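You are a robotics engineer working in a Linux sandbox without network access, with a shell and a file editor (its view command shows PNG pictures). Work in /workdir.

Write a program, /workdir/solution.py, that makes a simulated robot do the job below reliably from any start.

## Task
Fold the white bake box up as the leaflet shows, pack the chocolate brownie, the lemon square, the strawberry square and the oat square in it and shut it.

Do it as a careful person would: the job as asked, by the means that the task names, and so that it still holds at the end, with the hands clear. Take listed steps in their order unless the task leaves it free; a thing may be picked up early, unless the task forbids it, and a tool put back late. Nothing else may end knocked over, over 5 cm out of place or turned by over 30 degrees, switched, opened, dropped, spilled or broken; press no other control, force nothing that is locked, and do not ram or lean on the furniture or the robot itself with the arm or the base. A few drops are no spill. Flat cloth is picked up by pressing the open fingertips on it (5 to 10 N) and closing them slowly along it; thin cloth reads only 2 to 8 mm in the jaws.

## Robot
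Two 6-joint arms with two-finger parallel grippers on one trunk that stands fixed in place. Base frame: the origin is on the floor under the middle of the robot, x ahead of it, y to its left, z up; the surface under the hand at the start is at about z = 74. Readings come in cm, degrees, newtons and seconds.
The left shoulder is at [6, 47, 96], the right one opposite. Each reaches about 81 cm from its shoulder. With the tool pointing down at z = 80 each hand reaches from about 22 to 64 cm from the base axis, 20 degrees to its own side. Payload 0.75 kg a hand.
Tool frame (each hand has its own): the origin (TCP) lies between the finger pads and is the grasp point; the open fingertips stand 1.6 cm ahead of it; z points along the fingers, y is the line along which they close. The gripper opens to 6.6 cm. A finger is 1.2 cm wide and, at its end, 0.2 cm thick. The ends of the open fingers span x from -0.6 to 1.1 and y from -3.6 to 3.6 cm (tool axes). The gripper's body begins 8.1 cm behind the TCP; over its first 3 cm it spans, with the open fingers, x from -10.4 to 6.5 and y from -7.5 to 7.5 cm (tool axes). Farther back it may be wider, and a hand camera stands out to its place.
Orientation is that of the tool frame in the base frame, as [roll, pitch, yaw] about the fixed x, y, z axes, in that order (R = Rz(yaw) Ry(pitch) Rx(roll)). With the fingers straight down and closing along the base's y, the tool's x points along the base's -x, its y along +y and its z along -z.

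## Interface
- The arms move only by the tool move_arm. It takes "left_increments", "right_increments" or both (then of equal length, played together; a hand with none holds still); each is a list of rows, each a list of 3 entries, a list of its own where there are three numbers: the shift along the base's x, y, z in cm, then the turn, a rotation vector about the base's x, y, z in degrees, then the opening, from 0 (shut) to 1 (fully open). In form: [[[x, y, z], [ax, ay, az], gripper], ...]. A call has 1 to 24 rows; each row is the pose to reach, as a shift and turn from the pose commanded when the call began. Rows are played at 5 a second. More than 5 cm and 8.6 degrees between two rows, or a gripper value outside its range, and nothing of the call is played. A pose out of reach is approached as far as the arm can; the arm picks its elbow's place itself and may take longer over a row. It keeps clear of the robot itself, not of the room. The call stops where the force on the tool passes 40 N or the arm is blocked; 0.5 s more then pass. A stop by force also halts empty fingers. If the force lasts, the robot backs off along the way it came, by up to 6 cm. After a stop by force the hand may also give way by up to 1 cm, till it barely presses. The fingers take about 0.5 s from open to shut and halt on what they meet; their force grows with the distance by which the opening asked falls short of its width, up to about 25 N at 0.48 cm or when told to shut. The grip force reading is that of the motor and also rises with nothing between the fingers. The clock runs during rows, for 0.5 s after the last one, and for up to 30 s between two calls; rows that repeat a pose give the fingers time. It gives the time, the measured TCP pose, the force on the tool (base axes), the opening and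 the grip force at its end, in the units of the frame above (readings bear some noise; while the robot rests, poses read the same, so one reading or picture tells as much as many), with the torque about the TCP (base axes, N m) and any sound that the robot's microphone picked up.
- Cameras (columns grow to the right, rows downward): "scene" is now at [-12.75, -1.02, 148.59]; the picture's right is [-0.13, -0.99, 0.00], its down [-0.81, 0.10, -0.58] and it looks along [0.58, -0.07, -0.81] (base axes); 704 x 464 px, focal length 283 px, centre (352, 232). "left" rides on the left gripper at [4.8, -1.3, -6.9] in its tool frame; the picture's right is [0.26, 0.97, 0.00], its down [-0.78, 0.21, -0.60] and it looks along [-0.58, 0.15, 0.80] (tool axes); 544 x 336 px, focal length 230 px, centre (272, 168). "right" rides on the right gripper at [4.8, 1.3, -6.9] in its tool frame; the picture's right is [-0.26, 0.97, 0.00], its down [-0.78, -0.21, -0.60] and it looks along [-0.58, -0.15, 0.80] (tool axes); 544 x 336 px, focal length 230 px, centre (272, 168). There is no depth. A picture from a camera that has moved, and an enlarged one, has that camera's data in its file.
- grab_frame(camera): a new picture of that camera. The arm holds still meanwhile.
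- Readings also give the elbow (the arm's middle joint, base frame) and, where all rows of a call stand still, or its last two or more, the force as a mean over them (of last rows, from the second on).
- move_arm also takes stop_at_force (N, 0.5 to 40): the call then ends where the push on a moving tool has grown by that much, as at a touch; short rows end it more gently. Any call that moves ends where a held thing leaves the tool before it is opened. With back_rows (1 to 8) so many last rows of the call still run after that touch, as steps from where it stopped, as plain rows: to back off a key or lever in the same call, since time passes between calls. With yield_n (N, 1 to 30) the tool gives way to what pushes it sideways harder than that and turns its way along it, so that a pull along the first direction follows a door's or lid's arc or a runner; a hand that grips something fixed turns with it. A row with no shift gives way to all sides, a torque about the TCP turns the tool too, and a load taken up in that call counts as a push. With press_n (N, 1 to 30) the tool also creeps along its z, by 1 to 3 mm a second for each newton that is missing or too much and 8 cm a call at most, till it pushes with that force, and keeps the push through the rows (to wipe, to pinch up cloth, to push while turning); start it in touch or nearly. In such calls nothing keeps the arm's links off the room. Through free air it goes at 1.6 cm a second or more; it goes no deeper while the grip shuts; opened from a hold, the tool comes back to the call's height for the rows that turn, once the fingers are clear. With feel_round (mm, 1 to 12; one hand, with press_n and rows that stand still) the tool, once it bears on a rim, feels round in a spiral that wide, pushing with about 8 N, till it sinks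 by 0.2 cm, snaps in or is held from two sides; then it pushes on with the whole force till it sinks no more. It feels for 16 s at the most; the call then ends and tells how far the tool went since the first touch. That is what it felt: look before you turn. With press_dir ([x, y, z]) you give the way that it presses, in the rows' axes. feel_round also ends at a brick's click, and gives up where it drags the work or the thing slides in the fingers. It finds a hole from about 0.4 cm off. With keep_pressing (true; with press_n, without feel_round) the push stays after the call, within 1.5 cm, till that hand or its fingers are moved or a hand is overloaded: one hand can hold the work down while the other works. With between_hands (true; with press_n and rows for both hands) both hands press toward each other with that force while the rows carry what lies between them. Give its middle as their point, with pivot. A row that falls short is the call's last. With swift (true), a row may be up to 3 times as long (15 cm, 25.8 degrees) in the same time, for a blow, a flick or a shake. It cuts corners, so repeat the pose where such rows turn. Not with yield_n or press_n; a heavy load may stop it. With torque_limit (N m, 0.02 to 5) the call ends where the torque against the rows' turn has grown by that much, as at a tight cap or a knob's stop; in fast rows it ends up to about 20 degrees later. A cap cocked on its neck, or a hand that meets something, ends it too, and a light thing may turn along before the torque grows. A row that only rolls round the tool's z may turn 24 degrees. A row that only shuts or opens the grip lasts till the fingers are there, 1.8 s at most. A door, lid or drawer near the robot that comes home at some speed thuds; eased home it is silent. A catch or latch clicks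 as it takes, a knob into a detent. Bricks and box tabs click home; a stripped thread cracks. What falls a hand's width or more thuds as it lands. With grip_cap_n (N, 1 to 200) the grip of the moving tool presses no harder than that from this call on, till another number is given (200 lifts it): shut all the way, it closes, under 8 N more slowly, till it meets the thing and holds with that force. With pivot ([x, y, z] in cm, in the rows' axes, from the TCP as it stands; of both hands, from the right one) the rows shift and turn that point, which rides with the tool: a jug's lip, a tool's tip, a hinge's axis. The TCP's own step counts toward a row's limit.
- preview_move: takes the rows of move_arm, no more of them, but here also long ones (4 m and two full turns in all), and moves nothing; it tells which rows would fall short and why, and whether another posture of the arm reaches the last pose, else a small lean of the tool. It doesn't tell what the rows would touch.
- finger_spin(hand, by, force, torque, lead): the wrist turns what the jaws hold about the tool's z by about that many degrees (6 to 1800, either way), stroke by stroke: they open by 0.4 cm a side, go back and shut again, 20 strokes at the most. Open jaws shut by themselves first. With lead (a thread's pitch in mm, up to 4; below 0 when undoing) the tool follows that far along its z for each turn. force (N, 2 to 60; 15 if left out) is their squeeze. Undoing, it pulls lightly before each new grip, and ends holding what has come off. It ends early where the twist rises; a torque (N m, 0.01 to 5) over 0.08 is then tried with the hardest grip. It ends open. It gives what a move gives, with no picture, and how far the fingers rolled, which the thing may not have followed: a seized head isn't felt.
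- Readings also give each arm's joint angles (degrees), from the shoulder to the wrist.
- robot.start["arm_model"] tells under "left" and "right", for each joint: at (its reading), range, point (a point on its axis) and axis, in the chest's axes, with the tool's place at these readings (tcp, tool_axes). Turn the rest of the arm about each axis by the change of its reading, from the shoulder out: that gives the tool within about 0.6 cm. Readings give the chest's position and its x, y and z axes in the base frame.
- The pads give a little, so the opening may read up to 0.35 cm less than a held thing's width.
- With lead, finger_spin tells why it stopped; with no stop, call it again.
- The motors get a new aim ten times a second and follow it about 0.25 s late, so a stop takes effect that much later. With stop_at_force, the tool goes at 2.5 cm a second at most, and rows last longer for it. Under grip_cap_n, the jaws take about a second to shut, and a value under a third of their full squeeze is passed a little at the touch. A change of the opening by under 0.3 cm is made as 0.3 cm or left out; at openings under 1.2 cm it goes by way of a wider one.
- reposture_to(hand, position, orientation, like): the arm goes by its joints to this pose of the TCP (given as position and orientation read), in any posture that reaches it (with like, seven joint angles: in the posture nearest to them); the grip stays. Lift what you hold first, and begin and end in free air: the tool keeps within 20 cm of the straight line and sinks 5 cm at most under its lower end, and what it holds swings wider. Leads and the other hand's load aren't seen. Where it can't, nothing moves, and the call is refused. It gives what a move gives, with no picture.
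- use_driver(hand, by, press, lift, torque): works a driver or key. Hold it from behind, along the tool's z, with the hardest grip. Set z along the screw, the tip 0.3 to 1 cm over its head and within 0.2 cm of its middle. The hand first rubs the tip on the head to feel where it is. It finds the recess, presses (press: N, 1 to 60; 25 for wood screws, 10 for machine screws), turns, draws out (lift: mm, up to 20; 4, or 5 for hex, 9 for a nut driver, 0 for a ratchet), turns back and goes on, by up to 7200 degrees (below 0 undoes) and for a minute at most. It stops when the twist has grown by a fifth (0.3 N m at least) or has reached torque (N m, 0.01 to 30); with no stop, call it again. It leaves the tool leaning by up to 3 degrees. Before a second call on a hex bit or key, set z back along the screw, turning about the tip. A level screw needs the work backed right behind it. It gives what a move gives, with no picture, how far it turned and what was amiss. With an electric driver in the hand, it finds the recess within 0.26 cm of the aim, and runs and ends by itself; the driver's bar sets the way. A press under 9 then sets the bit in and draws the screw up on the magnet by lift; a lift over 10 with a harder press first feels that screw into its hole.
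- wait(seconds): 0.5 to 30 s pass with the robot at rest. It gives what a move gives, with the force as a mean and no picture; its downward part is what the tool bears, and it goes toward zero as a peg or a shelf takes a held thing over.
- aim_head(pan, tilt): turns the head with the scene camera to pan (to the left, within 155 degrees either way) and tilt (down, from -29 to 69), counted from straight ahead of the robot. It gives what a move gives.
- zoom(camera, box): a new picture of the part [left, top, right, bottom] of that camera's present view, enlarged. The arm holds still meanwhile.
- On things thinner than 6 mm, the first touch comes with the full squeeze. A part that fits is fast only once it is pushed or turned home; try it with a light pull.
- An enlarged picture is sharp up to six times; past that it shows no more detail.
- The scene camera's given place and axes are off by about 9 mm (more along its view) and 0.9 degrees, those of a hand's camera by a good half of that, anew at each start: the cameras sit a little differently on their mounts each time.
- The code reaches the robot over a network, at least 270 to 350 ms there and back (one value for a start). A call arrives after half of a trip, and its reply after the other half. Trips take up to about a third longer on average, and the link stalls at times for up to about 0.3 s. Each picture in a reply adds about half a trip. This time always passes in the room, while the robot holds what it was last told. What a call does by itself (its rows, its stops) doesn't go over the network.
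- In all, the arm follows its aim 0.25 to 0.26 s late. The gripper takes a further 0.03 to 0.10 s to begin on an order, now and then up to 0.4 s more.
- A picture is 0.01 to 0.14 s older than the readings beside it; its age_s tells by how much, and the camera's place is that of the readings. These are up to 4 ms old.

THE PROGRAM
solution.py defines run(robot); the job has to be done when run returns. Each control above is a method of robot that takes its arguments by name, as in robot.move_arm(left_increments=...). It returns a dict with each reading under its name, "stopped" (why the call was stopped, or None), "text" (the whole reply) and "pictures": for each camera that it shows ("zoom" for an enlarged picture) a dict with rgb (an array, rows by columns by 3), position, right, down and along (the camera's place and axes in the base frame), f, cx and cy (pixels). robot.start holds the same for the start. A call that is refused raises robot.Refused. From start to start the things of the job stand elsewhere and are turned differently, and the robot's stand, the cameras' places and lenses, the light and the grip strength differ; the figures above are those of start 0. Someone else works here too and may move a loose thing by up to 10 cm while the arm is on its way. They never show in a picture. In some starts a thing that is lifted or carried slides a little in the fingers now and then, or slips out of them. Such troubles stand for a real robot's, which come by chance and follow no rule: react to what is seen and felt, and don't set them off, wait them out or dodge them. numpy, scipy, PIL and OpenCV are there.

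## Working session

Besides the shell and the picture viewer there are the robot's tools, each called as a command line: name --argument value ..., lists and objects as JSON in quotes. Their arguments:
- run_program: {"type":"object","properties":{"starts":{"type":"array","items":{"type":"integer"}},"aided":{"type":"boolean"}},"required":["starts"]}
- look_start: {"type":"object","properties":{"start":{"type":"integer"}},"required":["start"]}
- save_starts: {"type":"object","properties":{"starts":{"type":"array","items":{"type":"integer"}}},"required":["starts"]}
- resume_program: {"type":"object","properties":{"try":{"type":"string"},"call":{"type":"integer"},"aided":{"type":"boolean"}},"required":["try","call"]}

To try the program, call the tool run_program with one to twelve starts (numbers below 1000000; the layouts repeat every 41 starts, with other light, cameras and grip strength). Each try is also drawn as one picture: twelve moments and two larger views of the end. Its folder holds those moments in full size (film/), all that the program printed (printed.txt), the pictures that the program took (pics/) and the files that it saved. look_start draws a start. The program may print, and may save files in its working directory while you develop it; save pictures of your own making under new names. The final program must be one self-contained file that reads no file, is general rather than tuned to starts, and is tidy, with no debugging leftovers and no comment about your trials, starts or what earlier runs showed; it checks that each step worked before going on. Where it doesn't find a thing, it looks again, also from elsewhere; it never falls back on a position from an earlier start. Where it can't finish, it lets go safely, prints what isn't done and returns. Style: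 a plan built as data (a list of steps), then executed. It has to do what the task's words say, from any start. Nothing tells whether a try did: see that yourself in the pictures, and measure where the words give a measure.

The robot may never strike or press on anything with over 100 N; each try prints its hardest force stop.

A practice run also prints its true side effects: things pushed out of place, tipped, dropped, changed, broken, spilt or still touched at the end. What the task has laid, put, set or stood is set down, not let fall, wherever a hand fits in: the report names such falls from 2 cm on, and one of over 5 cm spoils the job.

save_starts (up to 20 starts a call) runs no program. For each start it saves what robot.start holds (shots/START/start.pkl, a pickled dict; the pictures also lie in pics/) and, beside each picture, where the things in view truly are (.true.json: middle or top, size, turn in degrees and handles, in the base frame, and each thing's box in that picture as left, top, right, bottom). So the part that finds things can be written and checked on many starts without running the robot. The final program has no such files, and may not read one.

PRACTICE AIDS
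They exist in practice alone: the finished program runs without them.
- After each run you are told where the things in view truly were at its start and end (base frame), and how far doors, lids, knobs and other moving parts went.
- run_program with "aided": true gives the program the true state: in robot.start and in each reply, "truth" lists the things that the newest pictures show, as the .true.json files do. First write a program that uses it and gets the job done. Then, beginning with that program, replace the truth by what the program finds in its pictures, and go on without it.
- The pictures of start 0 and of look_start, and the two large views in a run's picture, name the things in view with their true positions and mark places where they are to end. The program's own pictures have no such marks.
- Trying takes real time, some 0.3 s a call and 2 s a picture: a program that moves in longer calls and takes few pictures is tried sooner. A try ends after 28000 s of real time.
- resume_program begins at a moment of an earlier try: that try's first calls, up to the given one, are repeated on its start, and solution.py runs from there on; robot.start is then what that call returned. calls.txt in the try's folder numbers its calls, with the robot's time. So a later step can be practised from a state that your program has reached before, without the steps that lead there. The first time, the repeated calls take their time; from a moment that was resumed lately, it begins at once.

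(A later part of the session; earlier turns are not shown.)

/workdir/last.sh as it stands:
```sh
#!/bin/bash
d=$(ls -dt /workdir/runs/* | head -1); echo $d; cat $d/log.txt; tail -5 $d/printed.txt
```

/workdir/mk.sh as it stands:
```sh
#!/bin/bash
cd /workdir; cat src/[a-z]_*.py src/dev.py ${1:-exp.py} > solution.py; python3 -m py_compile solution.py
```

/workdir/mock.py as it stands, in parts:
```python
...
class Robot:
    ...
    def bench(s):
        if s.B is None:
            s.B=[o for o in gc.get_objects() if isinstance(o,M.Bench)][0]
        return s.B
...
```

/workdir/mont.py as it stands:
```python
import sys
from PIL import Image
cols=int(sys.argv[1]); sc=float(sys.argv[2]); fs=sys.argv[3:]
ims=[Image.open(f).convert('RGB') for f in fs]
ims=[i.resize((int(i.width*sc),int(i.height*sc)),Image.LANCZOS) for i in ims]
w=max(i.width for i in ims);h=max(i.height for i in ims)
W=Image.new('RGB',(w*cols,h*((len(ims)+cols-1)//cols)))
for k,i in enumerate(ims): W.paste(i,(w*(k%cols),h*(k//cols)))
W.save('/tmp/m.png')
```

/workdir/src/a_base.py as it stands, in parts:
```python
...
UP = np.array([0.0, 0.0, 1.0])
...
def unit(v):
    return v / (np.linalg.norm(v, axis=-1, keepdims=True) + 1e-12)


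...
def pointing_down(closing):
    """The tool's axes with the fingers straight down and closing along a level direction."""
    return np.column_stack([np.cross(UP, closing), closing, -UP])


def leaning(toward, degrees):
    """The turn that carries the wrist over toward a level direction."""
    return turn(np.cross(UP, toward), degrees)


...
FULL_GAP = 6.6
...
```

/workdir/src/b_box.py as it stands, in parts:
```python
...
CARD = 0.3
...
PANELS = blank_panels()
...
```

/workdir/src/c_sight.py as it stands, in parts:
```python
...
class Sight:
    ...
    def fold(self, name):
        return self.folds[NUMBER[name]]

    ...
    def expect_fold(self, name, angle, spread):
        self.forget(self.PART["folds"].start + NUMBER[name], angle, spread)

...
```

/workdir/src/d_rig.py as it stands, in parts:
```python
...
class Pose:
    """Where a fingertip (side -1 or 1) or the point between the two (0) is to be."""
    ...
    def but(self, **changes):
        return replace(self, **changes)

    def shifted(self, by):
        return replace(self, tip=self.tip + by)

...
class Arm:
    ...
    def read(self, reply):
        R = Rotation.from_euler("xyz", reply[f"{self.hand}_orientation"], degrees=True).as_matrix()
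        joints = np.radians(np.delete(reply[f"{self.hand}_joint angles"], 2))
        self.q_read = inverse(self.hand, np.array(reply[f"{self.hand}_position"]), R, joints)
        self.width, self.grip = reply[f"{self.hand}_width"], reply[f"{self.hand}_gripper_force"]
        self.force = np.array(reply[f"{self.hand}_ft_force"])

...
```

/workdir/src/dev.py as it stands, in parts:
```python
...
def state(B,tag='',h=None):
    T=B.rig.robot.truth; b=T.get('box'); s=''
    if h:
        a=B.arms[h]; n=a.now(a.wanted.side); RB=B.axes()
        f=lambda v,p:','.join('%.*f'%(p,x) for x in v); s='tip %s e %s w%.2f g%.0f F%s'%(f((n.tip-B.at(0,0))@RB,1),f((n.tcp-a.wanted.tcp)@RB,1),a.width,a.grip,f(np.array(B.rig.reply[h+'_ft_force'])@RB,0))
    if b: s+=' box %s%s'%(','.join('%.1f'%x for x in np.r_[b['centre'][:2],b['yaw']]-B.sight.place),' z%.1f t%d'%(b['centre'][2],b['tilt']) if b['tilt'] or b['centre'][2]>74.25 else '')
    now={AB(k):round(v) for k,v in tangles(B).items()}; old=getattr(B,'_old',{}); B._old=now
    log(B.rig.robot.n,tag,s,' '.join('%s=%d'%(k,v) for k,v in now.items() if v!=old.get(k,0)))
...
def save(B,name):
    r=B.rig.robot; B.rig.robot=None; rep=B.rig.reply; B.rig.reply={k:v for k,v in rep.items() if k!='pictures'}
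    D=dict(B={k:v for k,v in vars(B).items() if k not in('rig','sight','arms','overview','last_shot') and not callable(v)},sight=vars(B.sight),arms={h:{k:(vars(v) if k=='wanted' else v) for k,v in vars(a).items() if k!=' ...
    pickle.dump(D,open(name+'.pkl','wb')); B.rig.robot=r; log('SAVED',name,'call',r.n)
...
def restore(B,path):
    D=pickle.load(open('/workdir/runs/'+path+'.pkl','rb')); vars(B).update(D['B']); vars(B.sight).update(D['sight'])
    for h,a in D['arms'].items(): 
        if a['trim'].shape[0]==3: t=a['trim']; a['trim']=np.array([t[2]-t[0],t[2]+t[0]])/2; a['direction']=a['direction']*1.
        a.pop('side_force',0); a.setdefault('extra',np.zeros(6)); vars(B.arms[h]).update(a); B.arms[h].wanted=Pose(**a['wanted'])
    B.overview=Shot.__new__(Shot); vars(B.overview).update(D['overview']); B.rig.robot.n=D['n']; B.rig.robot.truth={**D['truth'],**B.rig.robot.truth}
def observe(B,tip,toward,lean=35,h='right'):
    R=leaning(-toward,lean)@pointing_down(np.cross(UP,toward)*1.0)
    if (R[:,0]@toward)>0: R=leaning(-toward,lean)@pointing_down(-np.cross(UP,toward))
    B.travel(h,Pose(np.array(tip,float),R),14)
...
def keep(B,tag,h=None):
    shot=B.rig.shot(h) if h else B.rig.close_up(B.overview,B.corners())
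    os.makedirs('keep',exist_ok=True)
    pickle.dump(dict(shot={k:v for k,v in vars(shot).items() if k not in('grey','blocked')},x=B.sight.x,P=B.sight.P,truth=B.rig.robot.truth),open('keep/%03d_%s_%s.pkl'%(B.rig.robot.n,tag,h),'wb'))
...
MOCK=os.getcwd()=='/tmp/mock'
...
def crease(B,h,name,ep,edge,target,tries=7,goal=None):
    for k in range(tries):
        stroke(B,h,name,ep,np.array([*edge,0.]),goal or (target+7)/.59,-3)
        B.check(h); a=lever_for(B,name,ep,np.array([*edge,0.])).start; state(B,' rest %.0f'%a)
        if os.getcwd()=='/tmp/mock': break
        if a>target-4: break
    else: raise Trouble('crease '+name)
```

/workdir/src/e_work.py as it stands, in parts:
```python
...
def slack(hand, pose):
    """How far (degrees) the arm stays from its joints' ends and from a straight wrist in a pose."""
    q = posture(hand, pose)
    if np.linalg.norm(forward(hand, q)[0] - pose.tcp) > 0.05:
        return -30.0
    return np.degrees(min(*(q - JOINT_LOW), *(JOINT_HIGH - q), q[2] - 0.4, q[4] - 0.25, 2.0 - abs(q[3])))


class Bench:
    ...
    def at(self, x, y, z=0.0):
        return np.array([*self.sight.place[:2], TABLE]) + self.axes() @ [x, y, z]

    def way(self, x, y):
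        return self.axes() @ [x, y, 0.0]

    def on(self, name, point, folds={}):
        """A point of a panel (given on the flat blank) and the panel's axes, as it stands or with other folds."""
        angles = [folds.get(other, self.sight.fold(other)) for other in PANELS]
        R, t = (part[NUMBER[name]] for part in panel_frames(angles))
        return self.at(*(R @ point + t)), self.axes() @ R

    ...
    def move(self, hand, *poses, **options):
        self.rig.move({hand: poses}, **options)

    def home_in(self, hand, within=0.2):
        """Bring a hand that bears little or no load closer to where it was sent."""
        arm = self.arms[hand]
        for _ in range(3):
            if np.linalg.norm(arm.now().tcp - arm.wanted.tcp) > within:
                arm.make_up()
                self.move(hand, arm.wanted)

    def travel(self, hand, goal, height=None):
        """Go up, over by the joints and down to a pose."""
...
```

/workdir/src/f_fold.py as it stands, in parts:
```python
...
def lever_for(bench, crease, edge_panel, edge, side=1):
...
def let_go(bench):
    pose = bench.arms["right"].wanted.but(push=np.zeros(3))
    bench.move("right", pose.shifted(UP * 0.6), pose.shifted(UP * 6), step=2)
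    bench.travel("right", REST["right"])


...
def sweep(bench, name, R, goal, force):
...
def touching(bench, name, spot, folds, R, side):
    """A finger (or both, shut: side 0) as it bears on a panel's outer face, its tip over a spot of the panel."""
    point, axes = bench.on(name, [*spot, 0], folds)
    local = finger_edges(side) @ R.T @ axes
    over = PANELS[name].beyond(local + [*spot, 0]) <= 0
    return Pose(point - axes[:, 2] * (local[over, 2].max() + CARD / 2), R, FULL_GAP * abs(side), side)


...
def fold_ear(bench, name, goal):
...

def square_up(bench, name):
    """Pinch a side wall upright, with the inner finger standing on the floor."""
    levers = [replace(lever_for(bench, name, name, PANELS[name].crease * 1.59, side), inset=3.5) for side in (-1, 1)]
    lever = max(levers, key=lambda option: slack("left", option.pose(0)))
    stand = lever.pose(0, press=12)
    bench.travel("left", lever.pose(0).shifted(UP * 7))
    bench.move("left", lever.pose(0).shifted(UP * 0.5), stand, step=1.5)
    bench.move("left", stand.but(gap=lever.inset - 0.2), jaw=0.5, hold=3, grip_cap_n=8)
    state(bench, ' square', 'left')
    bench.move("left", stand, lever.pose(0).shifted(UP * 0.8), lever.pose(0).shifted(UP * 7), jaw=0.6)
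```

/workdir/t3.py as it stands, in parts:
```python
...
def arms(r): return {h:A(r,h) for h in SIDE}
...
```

```bash
cd /workdir; ./last.sh | cut -c1-150 | grep -v "look failed" | grep -v "  to " | head -60; d=$(ls -dt runs/* | head -1); python3 mont.py 3 0.8 $d/pk*.png
```

```text
/workdir/runs/059_start4
354  square tip -5.0,0.3,0.3 e -0.4,0.3,-0.0 w3.52 g0 F-3,2,2 box 1.0,0.0,0.9 fw=46
356 left side  box 0.5,0.1,-0.2 
359  square tip 4.8,0.0,0.3 e 0.2,0.0,-0.0 w3.56 g4 F6,-3,7 box 0.4,0.1,-0.2 fw=43 rfe=84 rs=87 lfe=73
361 right side  box 0.5,0.2,0.0 rfe=77 rs=81
SAVED squared call 361
364 start tip 0.0,-10.9,7.9 e 0.0,0.0,-0.0 w6.56 g0 F0,-0,2 box 0.4,0.1,0.0 
365 150 tip -0.0,-8.1,6.4 e -0.0,0.1,-0.3 w6.56 g0 F3,-4,-0 box 0.4,1.1,0.0 fw=45 wt=7 iw=99 rs=80
366 168 tip -0.0,-6.2,6.2 e -0.0,0.0,-0.0 w6.56 g0 F1,-4,3 box 0.4,1.1,0.0 fw=61 rfe=89 rs=78 lfe=96
367 186 tip -0.0,-4.1,5.4 e -0.0,0.0,0.0 w6.56 g0 F4,-5,2 box 0.4,1.3,0.0 fw=80 ls=83 rfe=113 iw=98 rs=83 lfe=121
368 200 tip -0.1,-2.5,4.5 e -0.0,0.2,-0.0 w6.56 g0 F2,-3,-1 box 0.3,3.2,0.0 fw=53 ls=85 rfe=81 iw=90 rs=81 lfe=84
371 220 tip 0.0,-1.9,3.4 e 0.0,0.1,0.1 w4.20 g0 F1,-2,0 box 0.3,7.2,1.0 fw=37 wt=6 rfe=74 lfe=79
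372 240 tip -0.0,-1.6,2.5 e -0.0,0.1,0.0 w2.44 g0 F1,-0,2 box 0.3,9.4,0.0 fw=35 wt=5 ls=84 rfe=71 iw=85 rs=80 lfe=77
374 255 tip 0.1,-1.8,2.2 e 0.1,-0.1,0.2 w1.68 g9 F0,-3,8 box 0.2,10.0,1.0 fw=33 wt=6 ls=83 rfe=70 iw=76 rs=79 lfe=76
375 squeezed tip 0.1,-1.9,2.1 e 0.1,-0.2,0.5 w1.60 g22 F-3,-2,14 box 0.2,10.0,1.0 fw=31 wt=15 rfe=68 iw=68 lfe=74
377 pressed tip 0.1,-2.1,1.7 e 0.1,-0.5,0.7 w1.68 g24 F-2,-6,15 box 0.2,10.0,1.0 fw=24 wt=23 rfe=66 lfe=70
379 pressed tip -0.5,-1.9,0.3 e -0.5,0.2,-0.8 w0.56 g25 F3,-3,11 box -0.3,11.9,0.0 fw=0 wt=18 rfe=65 iw=81 lfe=68
381 open tip -0.3,-2.2,1.6 e -0.3,0.2,0.1 w1.64 g1 F2,-0,-2 box -0.3,11.8,0.0 fw=13 wt=12 iw=80
SAVED rolled call 381
```

View /tmp/m.png

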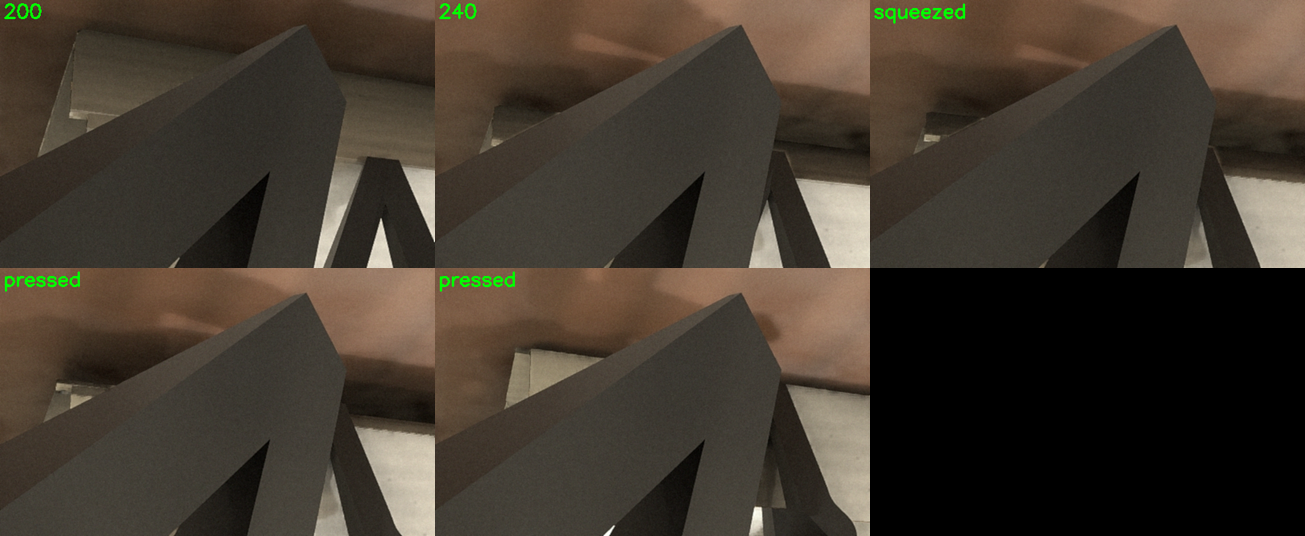

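```bash
cd /workdir
cat > roll.py <<'E'
def inner_point(B,fw,wt,total,r):
    p,R=B.on('inner wall',np.array([0,-14.25-r,-CARD/2]),{'front wall':fw,'wall top':wt,'inner wall':total-fw-wt})
    return p
def roll(B):
    h='left'; arm=B.arms[h]
    inward=B.way(0,1)
    side=max((-1,1),key=lambda s:slack(h,Pose(B.at(0,-7,3),pointing_down(s*inward),side=s))); R=pointing_down(side*inward)
    fw,wt=B.sight.fold('front wall'),B.sight.fold('wall top'); tot=fw+wt+B.sight.fold('inner wall')
    def P(fw,wt,tot,sl=0.,extra=None,f=4,r=3.5):
        tip=inner_point(B,fw,wt,tot,r)+inward*(sl-0.2*(tot<180))
        corner=B.on('wall top',np.array([0,-14.25,-CARD/2]),{'front wall':fw,'wall top':0})[0]+inward*sl
        return Pose(tip,R,FULL_GAP if extra is None else (tip-corner)@inward+extra,side,push=f*(.5*inward-UP))
    B.travel(h,P(fw,wt,tot,f=0).shifted(UP*3)); B.check(h)
    B.move(h,P(fw,wt,tot,f=0).shifted(UP*.5),hold=2); B.home_in(h); state(B,'start',h)
    B.move(h,P(fw,wt,tot,f=1),P(50,7,150,.7,f=2),step=.5); state(B,'150',h)
    B.move(h,P(64,8,166,1.1,2.),step=.5,grip_cap_n=25); state(B,'166',h)
    B.move(h,P(80,9,183,1.5,1.2),step=.5); state(B,'183',h)
    B.move(h,P(88,10,194,1.9,.7),step=.5,jaw=.3); state(B,'194',h)
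    B.move(h,P(90,10,206,2.6,.2),step=.5,jaw=.3); state(B,'206',h)
    B.move(h,P(90,10,222,3.7,0),step=.5,jaw=.3); state(B,'222',h)
    B.move(h,P(90,15,240,5.0,0),step=.5,jaw=.3); state(B,'240',h); save(B,'r240')
    B.move(h,P(90,30,255,5.8,-.1,r=3.9),jaw=.3,step=.5,hold=2); state(B,'255',h)
    last=P(90,55,270,6.3,0,f=0,r=3.9).but(gap=0,width=1.0)
    B.move(h,last,hold=4); state(B,'squeezed',h)
    B.move(h,last.shifted(-UP*.5).but(push=-15*UP),hold=3); state(B,'pressed',h)
    B.move(h,last.but(gap=2.6,width=None,side=0,tip=last.tip-inward*.5),hold=2); state(B,'open',h)
    save(B,'rolled')
E
cat roll.py > exp.py; cat >> exp.py <<'E'
EARS=['left back ear','right back ear','left front ear','right front ear']
def main(B):
    restore(B,'055_start4/held'); h='left'
    R=pointing_down(B.way(-1,0))
    sweep(B,'right side',R,172,32); B.check(h); state(B,'rest')
    for n in EARS:
        for k in range(4):
            fold_ear(B,n,174 if 'back' in n else 162); B.check(h); state(B,'rest '+n)
            if MOCK: B.sight.expect_fold(n,55+35*k,.1)
            if B.sight.fold(n)>(86 if 'back' in n else 78): break
    let_go(B); B.check(h); save(B,'ears')
    crease(B,h,'wall top','inner wall',(0,-18.9),87,7,170)
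    save(B,'inner')
    crease(B,h,'front wall','wall top',(0,-14.25),48,6,97)
    for n in ('left side','right side'):
        square_up(B,n); B.check(h); state(B,n)
    keep(B,'front')
    save(B,'front')
    if MOCK: [B.sight.expect_fold(n,a,.1) for n,a in (('front wall',48),('inner wall',78))]
    roll(B)
E
./mk.sh; python3 mock.py 4 2>&1 | tail -1
```

```text
mock ok; limit rows 0 [] []
```

resume_program --try "055_start4" --call 173 --aided true

```text
start 4: the program ran to its end; ended at 853 s after 204 calls; force stops 1, the hardest at 43 N; side effects: bake box roll is still touched; bake box inner is still touched; picture: runs/060_start4/film.png
truly, at the start (base frame, cm): white bake box middle [34.0, 7.1, 74.1], turned -34.0 degrees; chocolate brownie middle [54.0, -15.1, 76.2], turned -172.0 degrees; white bake box inside top [34.1, 7.2, 74.3], turned -34.0 degrees; lemon square middle [55.6, -23.2, 76.2], turned -179.0 degrees; strawberry square middle [55.6, -31.4, 76.2], turned -173.0 degrees; oat square middle [57.1, -39.5, 76.2], turned -177.0 degrees; slate board middle [55.6, -27.3, 74.6], turned -175.0 degrees; white bake box front wall middle [27.7, -2.1, 74.1], turned to -0.0 degrees (shut 90.0, open 0.0); white bake box wall top middle [26.1, -4.4, 74.1], turned to -0.0 degrees (shut 90.0, open 0.0); white bake box left side middle [25.3, 13.1, 74.1], turned to 0.0 degrees (shut 90.0, open 0.0); white bake box right front ear middle [36.4, -8.2, 74.1], turned to -0.0 degrees (shut 90.0, open 0.0); white bake box inner wall middle [24.6, -6.7, 74.1], turned to 0.0 degrees (shut 90.0, open 0.0); white bake box right side middle [42.8, 1.1, 74.1], turned to 0.0 degrees (shut 90.0, open 0.0); white bake box back wall middle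 [40.3, 16.2, 74.1], turned to -0.0 degrees (shut 90.0, open 0.0); white bake box left back ear middle [31.6, 22.2, 74.1], turned to 0.0 degrees (shut 90.0, open 0.0); white bake box right back ear middle [49.0, 10.2, 74.1], turned to 0.0 degrees (shut 90.0, open 0.0)
truly, at the end (base frame, cm): white bake box middle [38.5, 34.2, 74.1], turned 1.0 degrees; chocolate brownie middle [54.0, -15.1, 76.2], turned -172.0 degrees; white bake box inside top [38.5, 34.4, 74.3], turned 1.0 degrees; lemon square middle [55.6, -23.2, 76.2], turned -179.0 degrees; strawberry square middle [55.6, -31.4, 76.2], turned -173.0 degrees; oat square middle [57.1, -39.5, 76.2], turned -177.0 degrees; white bake box inner wall middle [38.6, 27.0, 79.0], turned to 109.3 degrees (shut 90.0, open 0.0); white bake box wall top middle [38.7, 24.7, 79.3], turned to 7.2 degrees (shut 90.0, open 0.0); white bake box front wall middle [38.7, 25.1, 76.6], turned to 80.1 degrees (shut 90.0, open 0.0); white bake box left front ear middle [33.2, 25.7, 76.8], turned to 88.3 degrees (shut 90.0, open 0.0); white bake box right side middle [46.8, 34.3, 76.6], turned to 87.9 degrees (shut 90.0, open 0.0); white bake box left side middle [30.2, 34.1, 76.6], turned to 85.8 degrees (shut 90.0, open 0.0); white bake box right back ear middle [43.9, 42.6, 76.7], turned to 90.5 degrees (shut 90.0, open 0.0); white bake box left back ear middle [32.8, 42.4, 76.8], turned to 91.8 degrees (shut 90.0, open 0.0); white bake box back wall middle [38.4, 45.4, 74.1], turned to -0.0 degrees (shut 90.0, open 0.0); white bake box lid middle [38.2, 55.9, 74.1], turned to -0.0 degrees (shut 90.0, open 0.0)
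truly, parts that move: white bake box front wall turns from 90 (shut) to 0 (open) degrees: -0 at the start, -2.1 to 90 on the way, 80.1 at the end; white bake box wall top turns from 90 (shut) to 0 (open) degrees: -0 at the start, -0.1 to 17.2 on the way, 7.2 at the end; white bake box left side turns from 90 (shut) to 0 (open) degrees: 0 at the start, 0 to 94.4 on the way, 85.8 at the end; white bake box right front ear turns from 90 (shut) to 0 (open) degrees: -0 at the start, -10.5 to 158.4 on the way, 109.8 at the end; white bake box inner wall turns from 90 (shut) to 0 (open) degrees: 0 at the start, 0 to 154.4 on the way, 109.3 at the end; white bake box right side turns from 90 (shut) to 0 (open) degrees: 0 at the start, 0 to 142.2 on the way, 87.9 at the end; white bake box back wall turns from 90 (shut) to 0 (open) degrees: -0 at the start, -3.1 to 0.5 on the way, -0 at the end; white bake box left back ear turns from 90 (shut) to 0 (open) degrees: 0 at the start, -12.4 to 172 on the way, 91.8 at the end
```

```bash
cd /workdir; ./last.sh | cut -c1-150 | grep -v "look failed" | grep -v "  to \| wt " | head -60
```

```text
/workdir/runs/060_start4
179 rest  box 0.5,0.2,0.0 rfe=-2 rs=84 rbe=-3
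185 rest left back ear  box 0.5,0.2,-0.1 bw=-1 lbe=27 lid=1
191 rest left back ear  box 0.5,0.2,-0.0 bw=0 lbe=45 lid=0
197 rest left back ear  box 0.5,0.1,-0.1 ls=80 lbe=93
203 rest right back ear  box 0.4,0.1,-0.1 rbe=37
209 rest right back ear  box 0.4,0.1,-0.2 rs=77 rbe=91
215 rest left front ear  box 0.4,0.2,-0.2 ls=86 lfe=44
221 rest left front ear  box 0.5,0.2,-0.1 ls=81 lfe=84
227 rest right front ear  box 0.4,0.2,-0.1 rfe=44 rs=84
233 rest right front ear  box 0.4,-0.0,-0.2 rfe=84 rs=78
SAVED ears call 237
251  rest 13  box 0.5,0.2,0.4 wt=2 iw=13
265  rest 29  box 0.4,0.1,0.4 wt=4 iw=30 lbe=92
279  rest 45  box 0.5,0.2,0.3 wt=4 iw=47
296  rest 76  box 0.5,0.2,0.0 wt=4 iw=80
314  rest 87  box 0.4,0.0,0.4 wt=6 iw=90
SAVED inner call 314
325 fw 0 r42 46 w5.99 tip -0.2,-8.4,0.4 e -0.2,-0.1,-0.3 w5.36 g9 F2,-8,21 box 0.4,0.5,-0.7 fw=41 wt=9 iw=101
328  rest 16  box 0.4,0.0,-0.0 fw=16 wt=6 iw=90
339 fw 16 r42 65 w5.89 tip -0.3,-8.0,0.4 e -0.2,0.0,-0.4 w4.92 g8 F-0,-7,22 box 0.3,0.7,0.0 fw=60
342  rest 27  box 0.4,0.0,0.1 fw=26 wt=5 rbe=90
353 fw 27 r42 78 w5.47 tip -0.1,-7.7,0.4 e -0.0,0.3,-0.6 w4.04 g0 F1,-4,20 box 0.4,-0.0,0.0 fw=90 rfe=90 iw=86 lfe=90
356  rest 48  box 0.4,0.1,0.1 fw=47 rfe=84 lfe=84
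359  square tip -4.9,0.3,0.3 e -0.3,0.3,0.0 w3.32 g0 F-3,2,0 box 0.7,0.1,0.1 ls=83
361 left side  box 0.5,0.1,-0.2 
364  square tip 4.7,0.1,0.3 e 0.2,0.1,-0.0 w3.60 g9 F3,1,7 box 0.5,0.1,0.8 fw=46 rfe=88 rs=91
366 right side  box 0.4,0.2,0.3 rfe=84 rs=84
SAVED front call 367
370 start tip 0.1,-10.3,7.2 e 0.1,-0.0,-0.0 w6.56 g0 F1,-0,2 box 0.6,0.1,0.4 
371 150 tip 0.1,-8.7,6.3 e 0.0,0.1,-0.1 w6.56 g0 F3,-4,-1 box 0.6,0.8,0.4 fw=48 wt=6 iw=97
372 166 tip -0.1,-6.5,5.9 e -0.0,0.2,-0.4 w5.36 g0 F3,-4,-2 box 0.5,2.2,0.4 fw=51 iw=105
373 183 tip -0.0,-4.4,5.5 e -0.0,0.1,-0.1 w5.04 g0 F3,-4,0 box 0.5,2.7,0.4 fw=66 ls=84 rfe=97 iw=106 lfe=101
374 194 tip -0.0,-3.2,5.1 e -0.0,0.1,-0.0 w4.40 g0 F4,-2,1 box 0.5,2.7,0.4 fw=77 ls=86 rfe=111 rs=89 lfe=88
375 206 tip 0.0,-3.0,4.8 e 0.0,-0.3,0.4 w3.72 g1 F1,-5,8 box 0.5,2.9,0.4 fw=82 wt=7 rfe=115 iw=107 rs=92 lfe=89
376 222 tip 0.1,-2.9,4.7 e 0.0,-1.1,1.2 w3.64 g32 F-5,-9,27 box 0.5,2.9,0.4 fw=84 wt=3 rfe=116 iw=110
  !! 377 stopped in row 4 (left hand): the force on the tool passed its limit at 43 N (the readings are from after the stop); the commanded pose is no
Traceback (most recent call last): | File "solution.py", line 1177, in run | File "solution.py", line 1259, in main | File "solution.py", line 1233, i
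377 crash  box 0.7,3.2,0.4 fw=82 wt=7 rfe=110 iw=108 lfe=88
```

```bash
cd /workdir
python3 - <<'E'
s=open('src/f_fold.py').read()
i=s.index('def square_up')
s=s[:i]+'''def pinch(bench, name, inset, gap):
    """Close the upright fingers on a wall, with the inner one standing on the floor."""
    levers = [replace(lever_for(bench, name, name, PANELS[name].crease, side), inset=inset) for side in (-1, 1)]
    lever = max(levers, key=lambda option: slack("left", option.pose(0)))
    stand = lever.pose(0, press=12)
    bench.travel("left", lever.pose(0).shifted(UP * 9))
    bench.move("left", lever.pose(0).shifted(UP * 0.8), hold=2)
    bench.home_in("left")
    bench.move("left", stand, step=1.5)
    bench.move("left", stand.but(gap=gap), jaw=0.4, hold=3, grip_cap_n=9)
    state(bench, ' pinch', 'left')
    bench.move("left", stand, lever.pose(0).shifted(UP * 0.8), lever.pose(0).shifted(UP * 9), jaw=0.6)
'''
open('src/f_fold.py','w').write(s)
E
cat > roll.py <<'E'
def roll(B):
    h='left'; arm=B.arms[h]
    inward=B.way(0,1)
    side=max((-1,1),key=lambda s:slack(h,Pose(B.at(0,-7,3),pointing_down(s*inward),side=s))); R=pointing_down(side*inward)
    B.travel(h,Pose(B.at(0,-11,12),R,side=side)); B.check(h)
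    fw,wt=B.sight.fold('front wall'),B.sight.fold('wall top'); tot=fw+wt+B.sight.fold('inner wall')
    def P(fw,wt,tot,sl=0.,extra=None,f=3,r=3.6):
        folds={'front wall':fw,'wall top':wt,'inner wall':tot-fw-wt}
        pose=touching(B,'inner wall',(0,-14.25-r),folds,leaning(inward,np.interp(tot,[150,185],[20,0]))@R,side)
        corner=B.on('wall top',np.array([0,-14.25,-CARD/2]),{'front wall':fw,'wall top':0})[0]
        return pose.but(gap=FULL_GAP if extra is None else (pose.tip-corner)@inward+extra,push=f*(.5*inward-UP)).shifted(inward*sl)
    p=P(fw,wt,tot,f=0)
    B.move(h,p.shifted(UP*.8),hold=2); B.home_in(h); state(B,'start',h)
    B.move(h,p,P(50,7,130,.6,f=1),step=.5); state(B,'130',h)
    B.move(h,P(60,7,148,1.0,f=2),step=.5); state(B,'148',h)
    B.move(h,P(74,8,165,1.4,2.),step=.5,grip_cap_n=8); state(B,'165',h)
    B.move(h,P(88,9,183,1.8,1.2),step=.5); state(B,'183',h)
    B.move(h,P(90,10,194,2.2,.7),step=.5,jaw=.3); state(B,'194',h)
    B.move(h,P(90,10,206,2.6,.2),step=.5,jaw=.3); state(B,'206',h)
    B.move(h,P(90,10,222,3.5,0),step=.5,jaw=.3); state(B,'222',h)
    B.move(h,P(90,15,240,4.7,0),step=.5,jaw=.3); state(B,'240',h); save(B,'r240')
    B.move(h,P(90,30,255,5.4,-.1,r=3.9),jaw=.3,step=.5,hold=2,grip_cap_n=25); state(B,'255',h)
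    last=P(90,55,270,5.8,0,f=0,r=3.9).but(gap=0,width=1.0)
    B.move(h,last,hold=4); state(B,'squeezed',h)
    B.move(h,last.shifted(-UP*.5).but(push=-15*UP),hold=3); state(B,'pressed',h)
    B.move(h,last.but(gap=2.6,width=None,side=0,tip=last.tip-inward*.5),hold=2); state(B,'open',h)
    save(B,'rolled')
E
cat roll.py > exp.py; cat >> exp.py <<'E'
def main(B):
    restore(B,'060_start4/front'); h='left'
    pinch(B,'front wall',2.0,3.4); B.check(h); state(B,'back')
    save(B,'back')
    roll(B)
E
./mk.sh; python3 mock.py 4 2>&1 | tail -1
```

```text
mock ok; limit rows 0 [] []
```

resume_program --try "060_start4" --call 367 --aided true

```text
start 4: the program ran to its end; ended at 868 s after 17 calls; force stops 1, the hardest at 45 N; side effects: bake box inner is still touched; picture: runs/061_start4/film.png
truly, at the start (base frame, cm): white bake box middle [34.0, 7.1, 74.1], turned -34.0 degrees; chocolate brownie middle [54.0, -15.1, 76.2], turned -172.0 degrees; white bake box inside top [34.1, 7.2, 74.3], turned -34.0 degrees; lemon square middle [55.6, -23.2, 76.2], turned -179.0 degrees; strawberry square middle [55.6, -31.4, 76.2], turned -173.0 degrees; oat square middle [57.1, -39.5, 76.2], turned -177.0 degrees; slate board middle [55.6, -27.3, 74.6], turned -175.0 degrees; white bake box front wall middle [27.7, -2.1, 74.1], turned to -0.0 degrees (shut 90.0, open 0.0); white bake box wall top middle [26.1, -4.4, 74.1], turned to -0.0 degrees (shut 90.0, open 0.0); white bake box left side middle [25.3, 13.1, 74.1], turned to 0.0 degrees (shut 90.0, open 0.0); white bake box right front ear middle [36.4, -8.2, 74.1], turned to -0.0 degrees (shut 90.0, open 0.0); white bake box inner wall middle [24.6, -6.7, 74.1], turned to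 0.0 degrees (shut 90.0, open 0.0); white bake box right side middle [42.8, 1.1, 74.1], turned to 0.0 degrees (shut 90.0, open 0.0); white bake box back wall middle [40.3, 16.2, 74.1], turned to -0.0 degrees (shut 90.0, open 0.0); white bake box left back ear middle [31.6, 22.2, 74.1], turned to 0.0 degrees (shut 90.0, open 0.0); white bake box right back ear middle [49.0, 10.2, 74.1], turned to 0.0 degrees (shut 90.0, open 0.0)
truly, at the end (base frame, cm): white bake box middle [38.8, 32.1, 74.1], turned 1.0 degrees; chocolate brownie middle [54.0, -15.1, 76.2], turned -172.0 degrees; white bake box inside top [38.8, 32.3, 74.3], turned 1.0 degrees; lemon square middle [55.6, -23.2, 76.2], turned -179.0 degrees; strawberry square middle [55.6, -31.4, 76.2], turned -173.0 degrees; oat square middle [57.1, -39.5, 76.2], turned -177.0 degrees; white bake box inner wall middle [38.9, 23.5, 79.0], turned to 112.9 degrees (shut 90.0, open 0.0); white bake box wall top middle [39.0, 21.2, 78.9], turned to 7.1 degrees (shut 90.0, open 0.0); white bake box front wall middle [38.9, 22.4, 76.4], turned to 64.3 degrees (shut 90.0, open 0.0); white bake box left front ear middle [33.7, 24.1, 76.6], turned to 97.8 degrees (shut 90.0, open 0.0); white bake box right side middle [46.9, 32.2, 76.6], turned to 90.8 degrees (shut 90.0, open 0.0); white bake box left side middle [30.7, 32.0, 76.6], turned to 90.8 degrees (shut 90.0, open 0.0); white bake box right back ear middle [44.0, 40.5, 76.6], turned to 90.5 degrees (shut 90.0, open 0.0); white bake box left back ear middle [33.3, 40.2, 76.6], turned to 91.9 degrees (shut 90.0, open 0.0); white bake box back wall middle [38.6, 43.2, 74.2], turned to 0.0 degrees (shut 90.0, open 0.0); white bake box lid middle [38.4, 53.8, 74.2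], turned to -0.0 degrees (shut 90.0, open 0.0)
truly, parts that move: white bake box front wall turns from 90 (shut) to 0 (open) degrees: -0 at the start, -2.1 to 90 on the way, 64.3 at the end; white bake box wall top turns from 90 (shut) to 0 (open) degrees: -0 at the start, -0.1 to 17.2 on the way, 7.1 at the end; white bake box left side turns from 90 (shut) to 0 (open) degrees: 0 at the start, 0 to 94.4 on the way, 90.8 at the end; white bake box right front ear turns from 90 (shut) to 0 (open) degrees: -0 at the start, -10.5 to 158.4 on the way, 97.1 at the end; white bake box inner wall turns from 90 (shut) to 0 (open) degrees: 0 at the start, 0 to 154.4 on the way, 112.9 at the end; white bake box right side turns from 90 (shut) to 0 (open) degrees: 0 at the start, 0 to 142.2 on the way, 90.8 at the end; white bake box back wall turns from 90 (shut) to 0 (open) degrees: -0 at the start, -3.1 to 0.5 on the way, 0 at the end; white bake box left back ear turns from 90 (shut) to 0 (open) degrees: 0 at the start, -12.4 to 172 on the way, 91.9 at the end
```

```bash
cd /workdir; ./last.sh | cut -c1-150 | grep -v "look failed" | grep -v "  to \| wt " | head -60
```

```text
/workdir/runs/061_start4
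371  pinch tip -0.1,-6.9,0.3 e -0.1,-0.3,-0.0 w3.52 g0 F3,-5,7 box 0.4,0.4,0.3 fw=65 rfe=85 rs=83 lfe=85
373 back  box 0.4,0.1,0.4 fw=47 rfe=84 lfe=84
SAVED back call 373
376 start tip -0.0,-10.0,7.9 e -0.0,0.0,0.2 w6.60 g0 F4,-2,-2 box 0.5,0.1,0.2 
377 130 tip -0.1,-9.4,7.4 e -0.1,0.1,-0.1 w6.60 g0 F3,-3,-3 box 0.5,0.1,0.2 
378 148 tip -0.1,-7.3,7.1 e -0.0,0.2,-0.1 w6.60 g0 F4,-3,-1 box 0.5,0.2,0.2 iw=89
379 165 tip 0.1,-5.1,6.7 e 0.1,0.2,-0.0 w5.68 g0 F-2,3,0 box 0.5,0.2,0.2 
380 183 tip -0.0,-3.1,5.7 e -0.0,0.2,0.0 w5.12 g0 F-5,2,2 box 0.5,0.3,0.2 fw=51 wt=6 iw=106
381 194 tip 0.1,-2.9,5.5 e 0.1,-0.1,0.5 w4.52 g0 F-1,-1,9 box 0.5,0.4,0.2 fw=57 ls=85 rfe=90 iw=109 rs=85 lfe=91
382 206 tip 0.2,-2.9,5.0 e 0.1,-0.3,0.7 w3.92 g0 F-4,-0,18 box 0.5,0.4,0.2 fw=63 wt=7 ls=90 rfe=95 iw=113 rs=90 lfe=96
383 222 tip 0.3,-3.3,4.9 e 0.2,-1.1,1.5 w3.12 g1 F-7,-4,32 box 0.6,0.6,0.2 fw=64 ls=91 rfe=96
  !! 384 stopped in row 4 (left hand): the force on the tool passed its limit at 45 N (the readings are from after the stop); the commanded pose is no
Traceback (most recent call last): | File "solution.py", line 1179, in run | File "solution.py", line 1246, in main | File "solution.py", line 1235, i
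384 crash  box 0.8,0.8,0.2 rfe=97 rs=91 lfe=98
```

```bash
cd /workdir; cat roll.py > exp.py; cat >> exp.py <<'E'
def main(B):
    restore(B,'060_start4/front'); h='left'
    observe(B,B.at(-13,-24,9),unit(B.way(.5,.85)),35)
    for inset,gap in ((2.0,2.7),(1.6,2.2),(1.2,1.7)):
        pinch(B,'front wall',inset,gap); B.check(h); state(B,'back')
        if B.sight.fold('inner wall')<68: break
    save(B,'back')
    roll(B)
E
sed -i "s/    state(bench, ' pinch', 'left')/    state(bench, ' pinch', 'left'); peek(bench,'pinch',bench.at(0,-8,6),8,None)/" src/f_fold.py
sed -i '/observe(B/d' exp.py
./mk.sh; python3 mock.py 4 2>&1 | tail -1
```

```text
mock ok; limit rows 0 [] []
```

resume_program --try "060_start4" --call 367 --aided true

```text
start 4: the program ran to its end; ended at 901 s after 33 calls; force stops 1, the hardest at 46 N; side effects: bake box inner is still touched; picture: runs/062_start4/film.png
truly, at the start (base frame, cm): white bake box middle [34.0, 7.1, 74.1], turned -34.0 degrees; chocolate brownie middle [54.0, -15.1, 76.2], turned -172.0 degrees; white bake box inside top [34.1, 7.2, 74.3], turned -34.0 degrees; lemon square middle [55.6, -23.2, 76.2], turned -179.0 degrees; strawberry square middle [55.6, -31.4, 76.2], turned -173.0 degrees; oat square middle [57.1, -39.5, 76.2], turned -177.0 degrees; slate board middle [55.6, -27.3, 74.6], turned -175.0 degrees; white bake box front wall middle [27.7, -2.1, 74.1], turned to -0.0 degrees (shut 90.0, open 0.0); white bake box wall top middle [26.1, -4.4, 74.1], turned to -0.0 degrees (shut 90.0, open 0.0); white bake box left side middle [25.3, 13.1, 74.1], turned to 0.0 degrees (shut 90.0, open 0.0); white bake box right front ear middle [36.4, -8.2, 74.1], turned to -0.0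 degrees (shut 90.0, open 0.0); white bake box inner wall middle [24.6, -6.7, 74.1], turned to 0.0 degrees (shut 90.0, open 0.0); white bake box right side middle [42.8, 1.1, 74.1], turned to 0.0 degrees (shut 90.0, open 0.0); white bake box back wall middle [40.3, 16.2, 74.1], turned to -0.0 degrees (shut 90.0, open 0.0); white bake box left back ear middle [31.6, 22.2, 74.1], turned to 0.0 degrees (shut 90.0, open 0.0); white bake box right back ear middle [49.0, 10.2, 74.1], turned to 0.0 degrees (shut 90.0, open 0.0)
truly, at the end (base frame, cm): white bake box middle [39.1, 33.7, 74.2], turned 0.0 degrees; chocolate brownie middle [54.0, -15.1, 76.2], turned -172.0 degrees; white bake box inside top [39.1, 33.9, 74.3], turned 0.0 degrees; lemon square middle [55.6, -23.2, 76.2], turned -179.0 degrees; strawberry square middle [55.6, -31.4, 76.2], turned -173.0 degrees; oat square middle [57.1, -39.5, 76.2], turned -177.0 degrees; white bake box inner wall middle [39.1, 24.7, 79.0], turned to 113.3 degrees (shut 90.0, open 0.0); white bake box wall top middle [39.1, 22.4, 78.7], turned to 7.3 degrees (shut 90.0, open 0.0); white bake box front wall middle [39.1, 23.8, 76.3], turned to 58.5 degrees (shut 90.0, open 0.0); white bake box right side middle [47.3, 33.7, 76.6], turned to 89.9 degrees (shut 90.0, open 0.0); white bake box left side middle [31.0, 33.8, 76.6], turned to 89.9 degrees (shut 90.0, open 0.0); white bake box right back ear middle [44.5, 42.0, 76.6], turned to 90.4 degrees (shut 90.0, open 0.0); white bake box left back ear middle [33.7, 42.0, 76.6], turned to 91.8 degrees (shut 90.0, open 0.0); white bake box back wall middle [39.1, 44.9, 74.2], turned to -0.0 degrees (shut 90.0, open 0.0); white bake box lid middle [39.1, 55.5, 74.1], turned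 to 0.0 degrees (shut 90.0, open 0.0); box leaflet middle [69.8, 28.5, 87.3], turned -92.0 degrees
truly, parts that move: white bake box front wall turns from 90 (shut) to 0 (open) degrees: -0 at the start, -0 to 72.6 on the way, 58.5 at the end; white bake box wall top turns from 90 (shut) to 0 (open) degrees: -0 at the start, -0 to 7.3 on the way, 7.3 at the end; white bake box left side turns from 90 (shut) to 0 (open) degrees: 0 at the start, 0 to 90.1 on the way, 89.9 at the end; white bake box right front ear turns from 90 (shut) to 0 (open) degrees: -0 at the start, -0 to 85.3 on the way, 83.8 at the end; white bake box inner wall turns from 90 (shut) to 0 (open) degrees: 0 at the start, 0 to 113.5 on the way, 113.3 at the end; white bake box right side turns from 90 (shut) to 0 (open) degrees: 0 at the start, 0 to 90.1 on the way, 89.9 at the end; white bake box back wall turns from 90 (shut) to 0 (open) degrees: -0 at the start, -0 to -0 on the way, -0 at the end; white bake box left back ear turns from 90 (shut) to 0 (open) degrees: 0 at the start, 0 to 91.9 on the way, 91.8 at the end
```

```bash
cd /workdir; ./last.sh | cut -c1-150 | grep -v "look failed" | grep -v "  to \| wt " | head -60; d=$(ls -dt runs/* | head -1); python3 mont.py 3 0.7 $d/pk*.png
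```

```text
/workdir/runs/062_start4
371  pinch tip -0.1,-6.7,0.3 e -0.1,-0.3,-0.0 w3.36 g8 F4,-6,6 box 0.5,0.6,-0.7 fw=67 ls=82 rfe=85 iw=84 rs=83 lfe=85
374 back  box 0.4,0.1,0.2 fw=47 rfe=84 lfe=84
378  pinch tip -0.1,-6.9,0.3 e -0.1,-0.4,-0.0 w3.32 g6 F3,-6,6 box 0.5,0.4,-0.8 fw=67 iw=83 rs=82 lfe=85
381 back  box 0.4,0.1,-0.0 fw=47 lfe=84
385  pinch tip -0.1,-7.3,0.3 e -0.1,-0.2,-0.0 w2.36 g4 F1,-2,5 box 0.5,0.5,-0.0 fw=72 wt=3 iw=62 lfe=86
388 back  box 0.4,0.1,0.3 fw=47 wt=4 iw=73 lfe=84
SAVED back call 388
392 start tip -0.1,-10.8,8.4 e -0.1,0.1,0.1 w6.60 g0 F0,-0,1 box 0.5,0.1,0.4 
393 130 tip -0.0,-9.5,7.6 e -0.0,0.0,0.1 w6.60 g0 F3,-2,-2 box 0.5,0.4,0.4 iw=83
394 148 tip 0.0,-7.3,7.0 e 0.0,0.2,-0.2 w6.60 g0 F2,-2,-1 box 0.6,0.8,0.4 wt=5 iw=90
395 165 tip -0.1,-5.0,6.7 e -0.1,0.3,0.0 w5.68 g0 F-4,2,1 box 0.6,0.8,0.4 
396 183 tip -0.0,-3.1,5.7 e -0.0,0.2,0.0 w5.12 g0 F-3,1,1 box 0.5,0.9,0.4 fw=48 wt=6 iw=104
397 194 tip 0.1,-3.1,5.5 e 0.1,-0.3,0.5 w4.52 g1 F-2,-1,10 box 0.6,1.0,0.4 fw=51 ls=84 iw=109 rs=84 lfe=87
398 206 tip 0.1,-3.0,5.1 e 0.1,-0.4,0.8 w3.92 g0 F-4,-3,23 box 0.6,1.0,0.4 fw=58 wt=7 ls=90 iw=114 rs=90 lfe=93
399 222 tip 0.3,-3.4,5.0 e 0.3,-1.2,1.6 w3.20 g2 F-7,-6,35 box 0.7,1.2,0.4 lfe=95
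  !! 400 stopped in row 3 (left hand): the force on the tool passed its limit at 46 N (the readings are from after the stop); the commanded pose is no
Traceback (most recent call last): | File "solution.py", line 1179, in run | File "solution.py", line 1248, in main | File "solution.py", line 1235, i
400 crash  box 0.8,1.3,0.4 fw=59 iw=113 lfe=93
```

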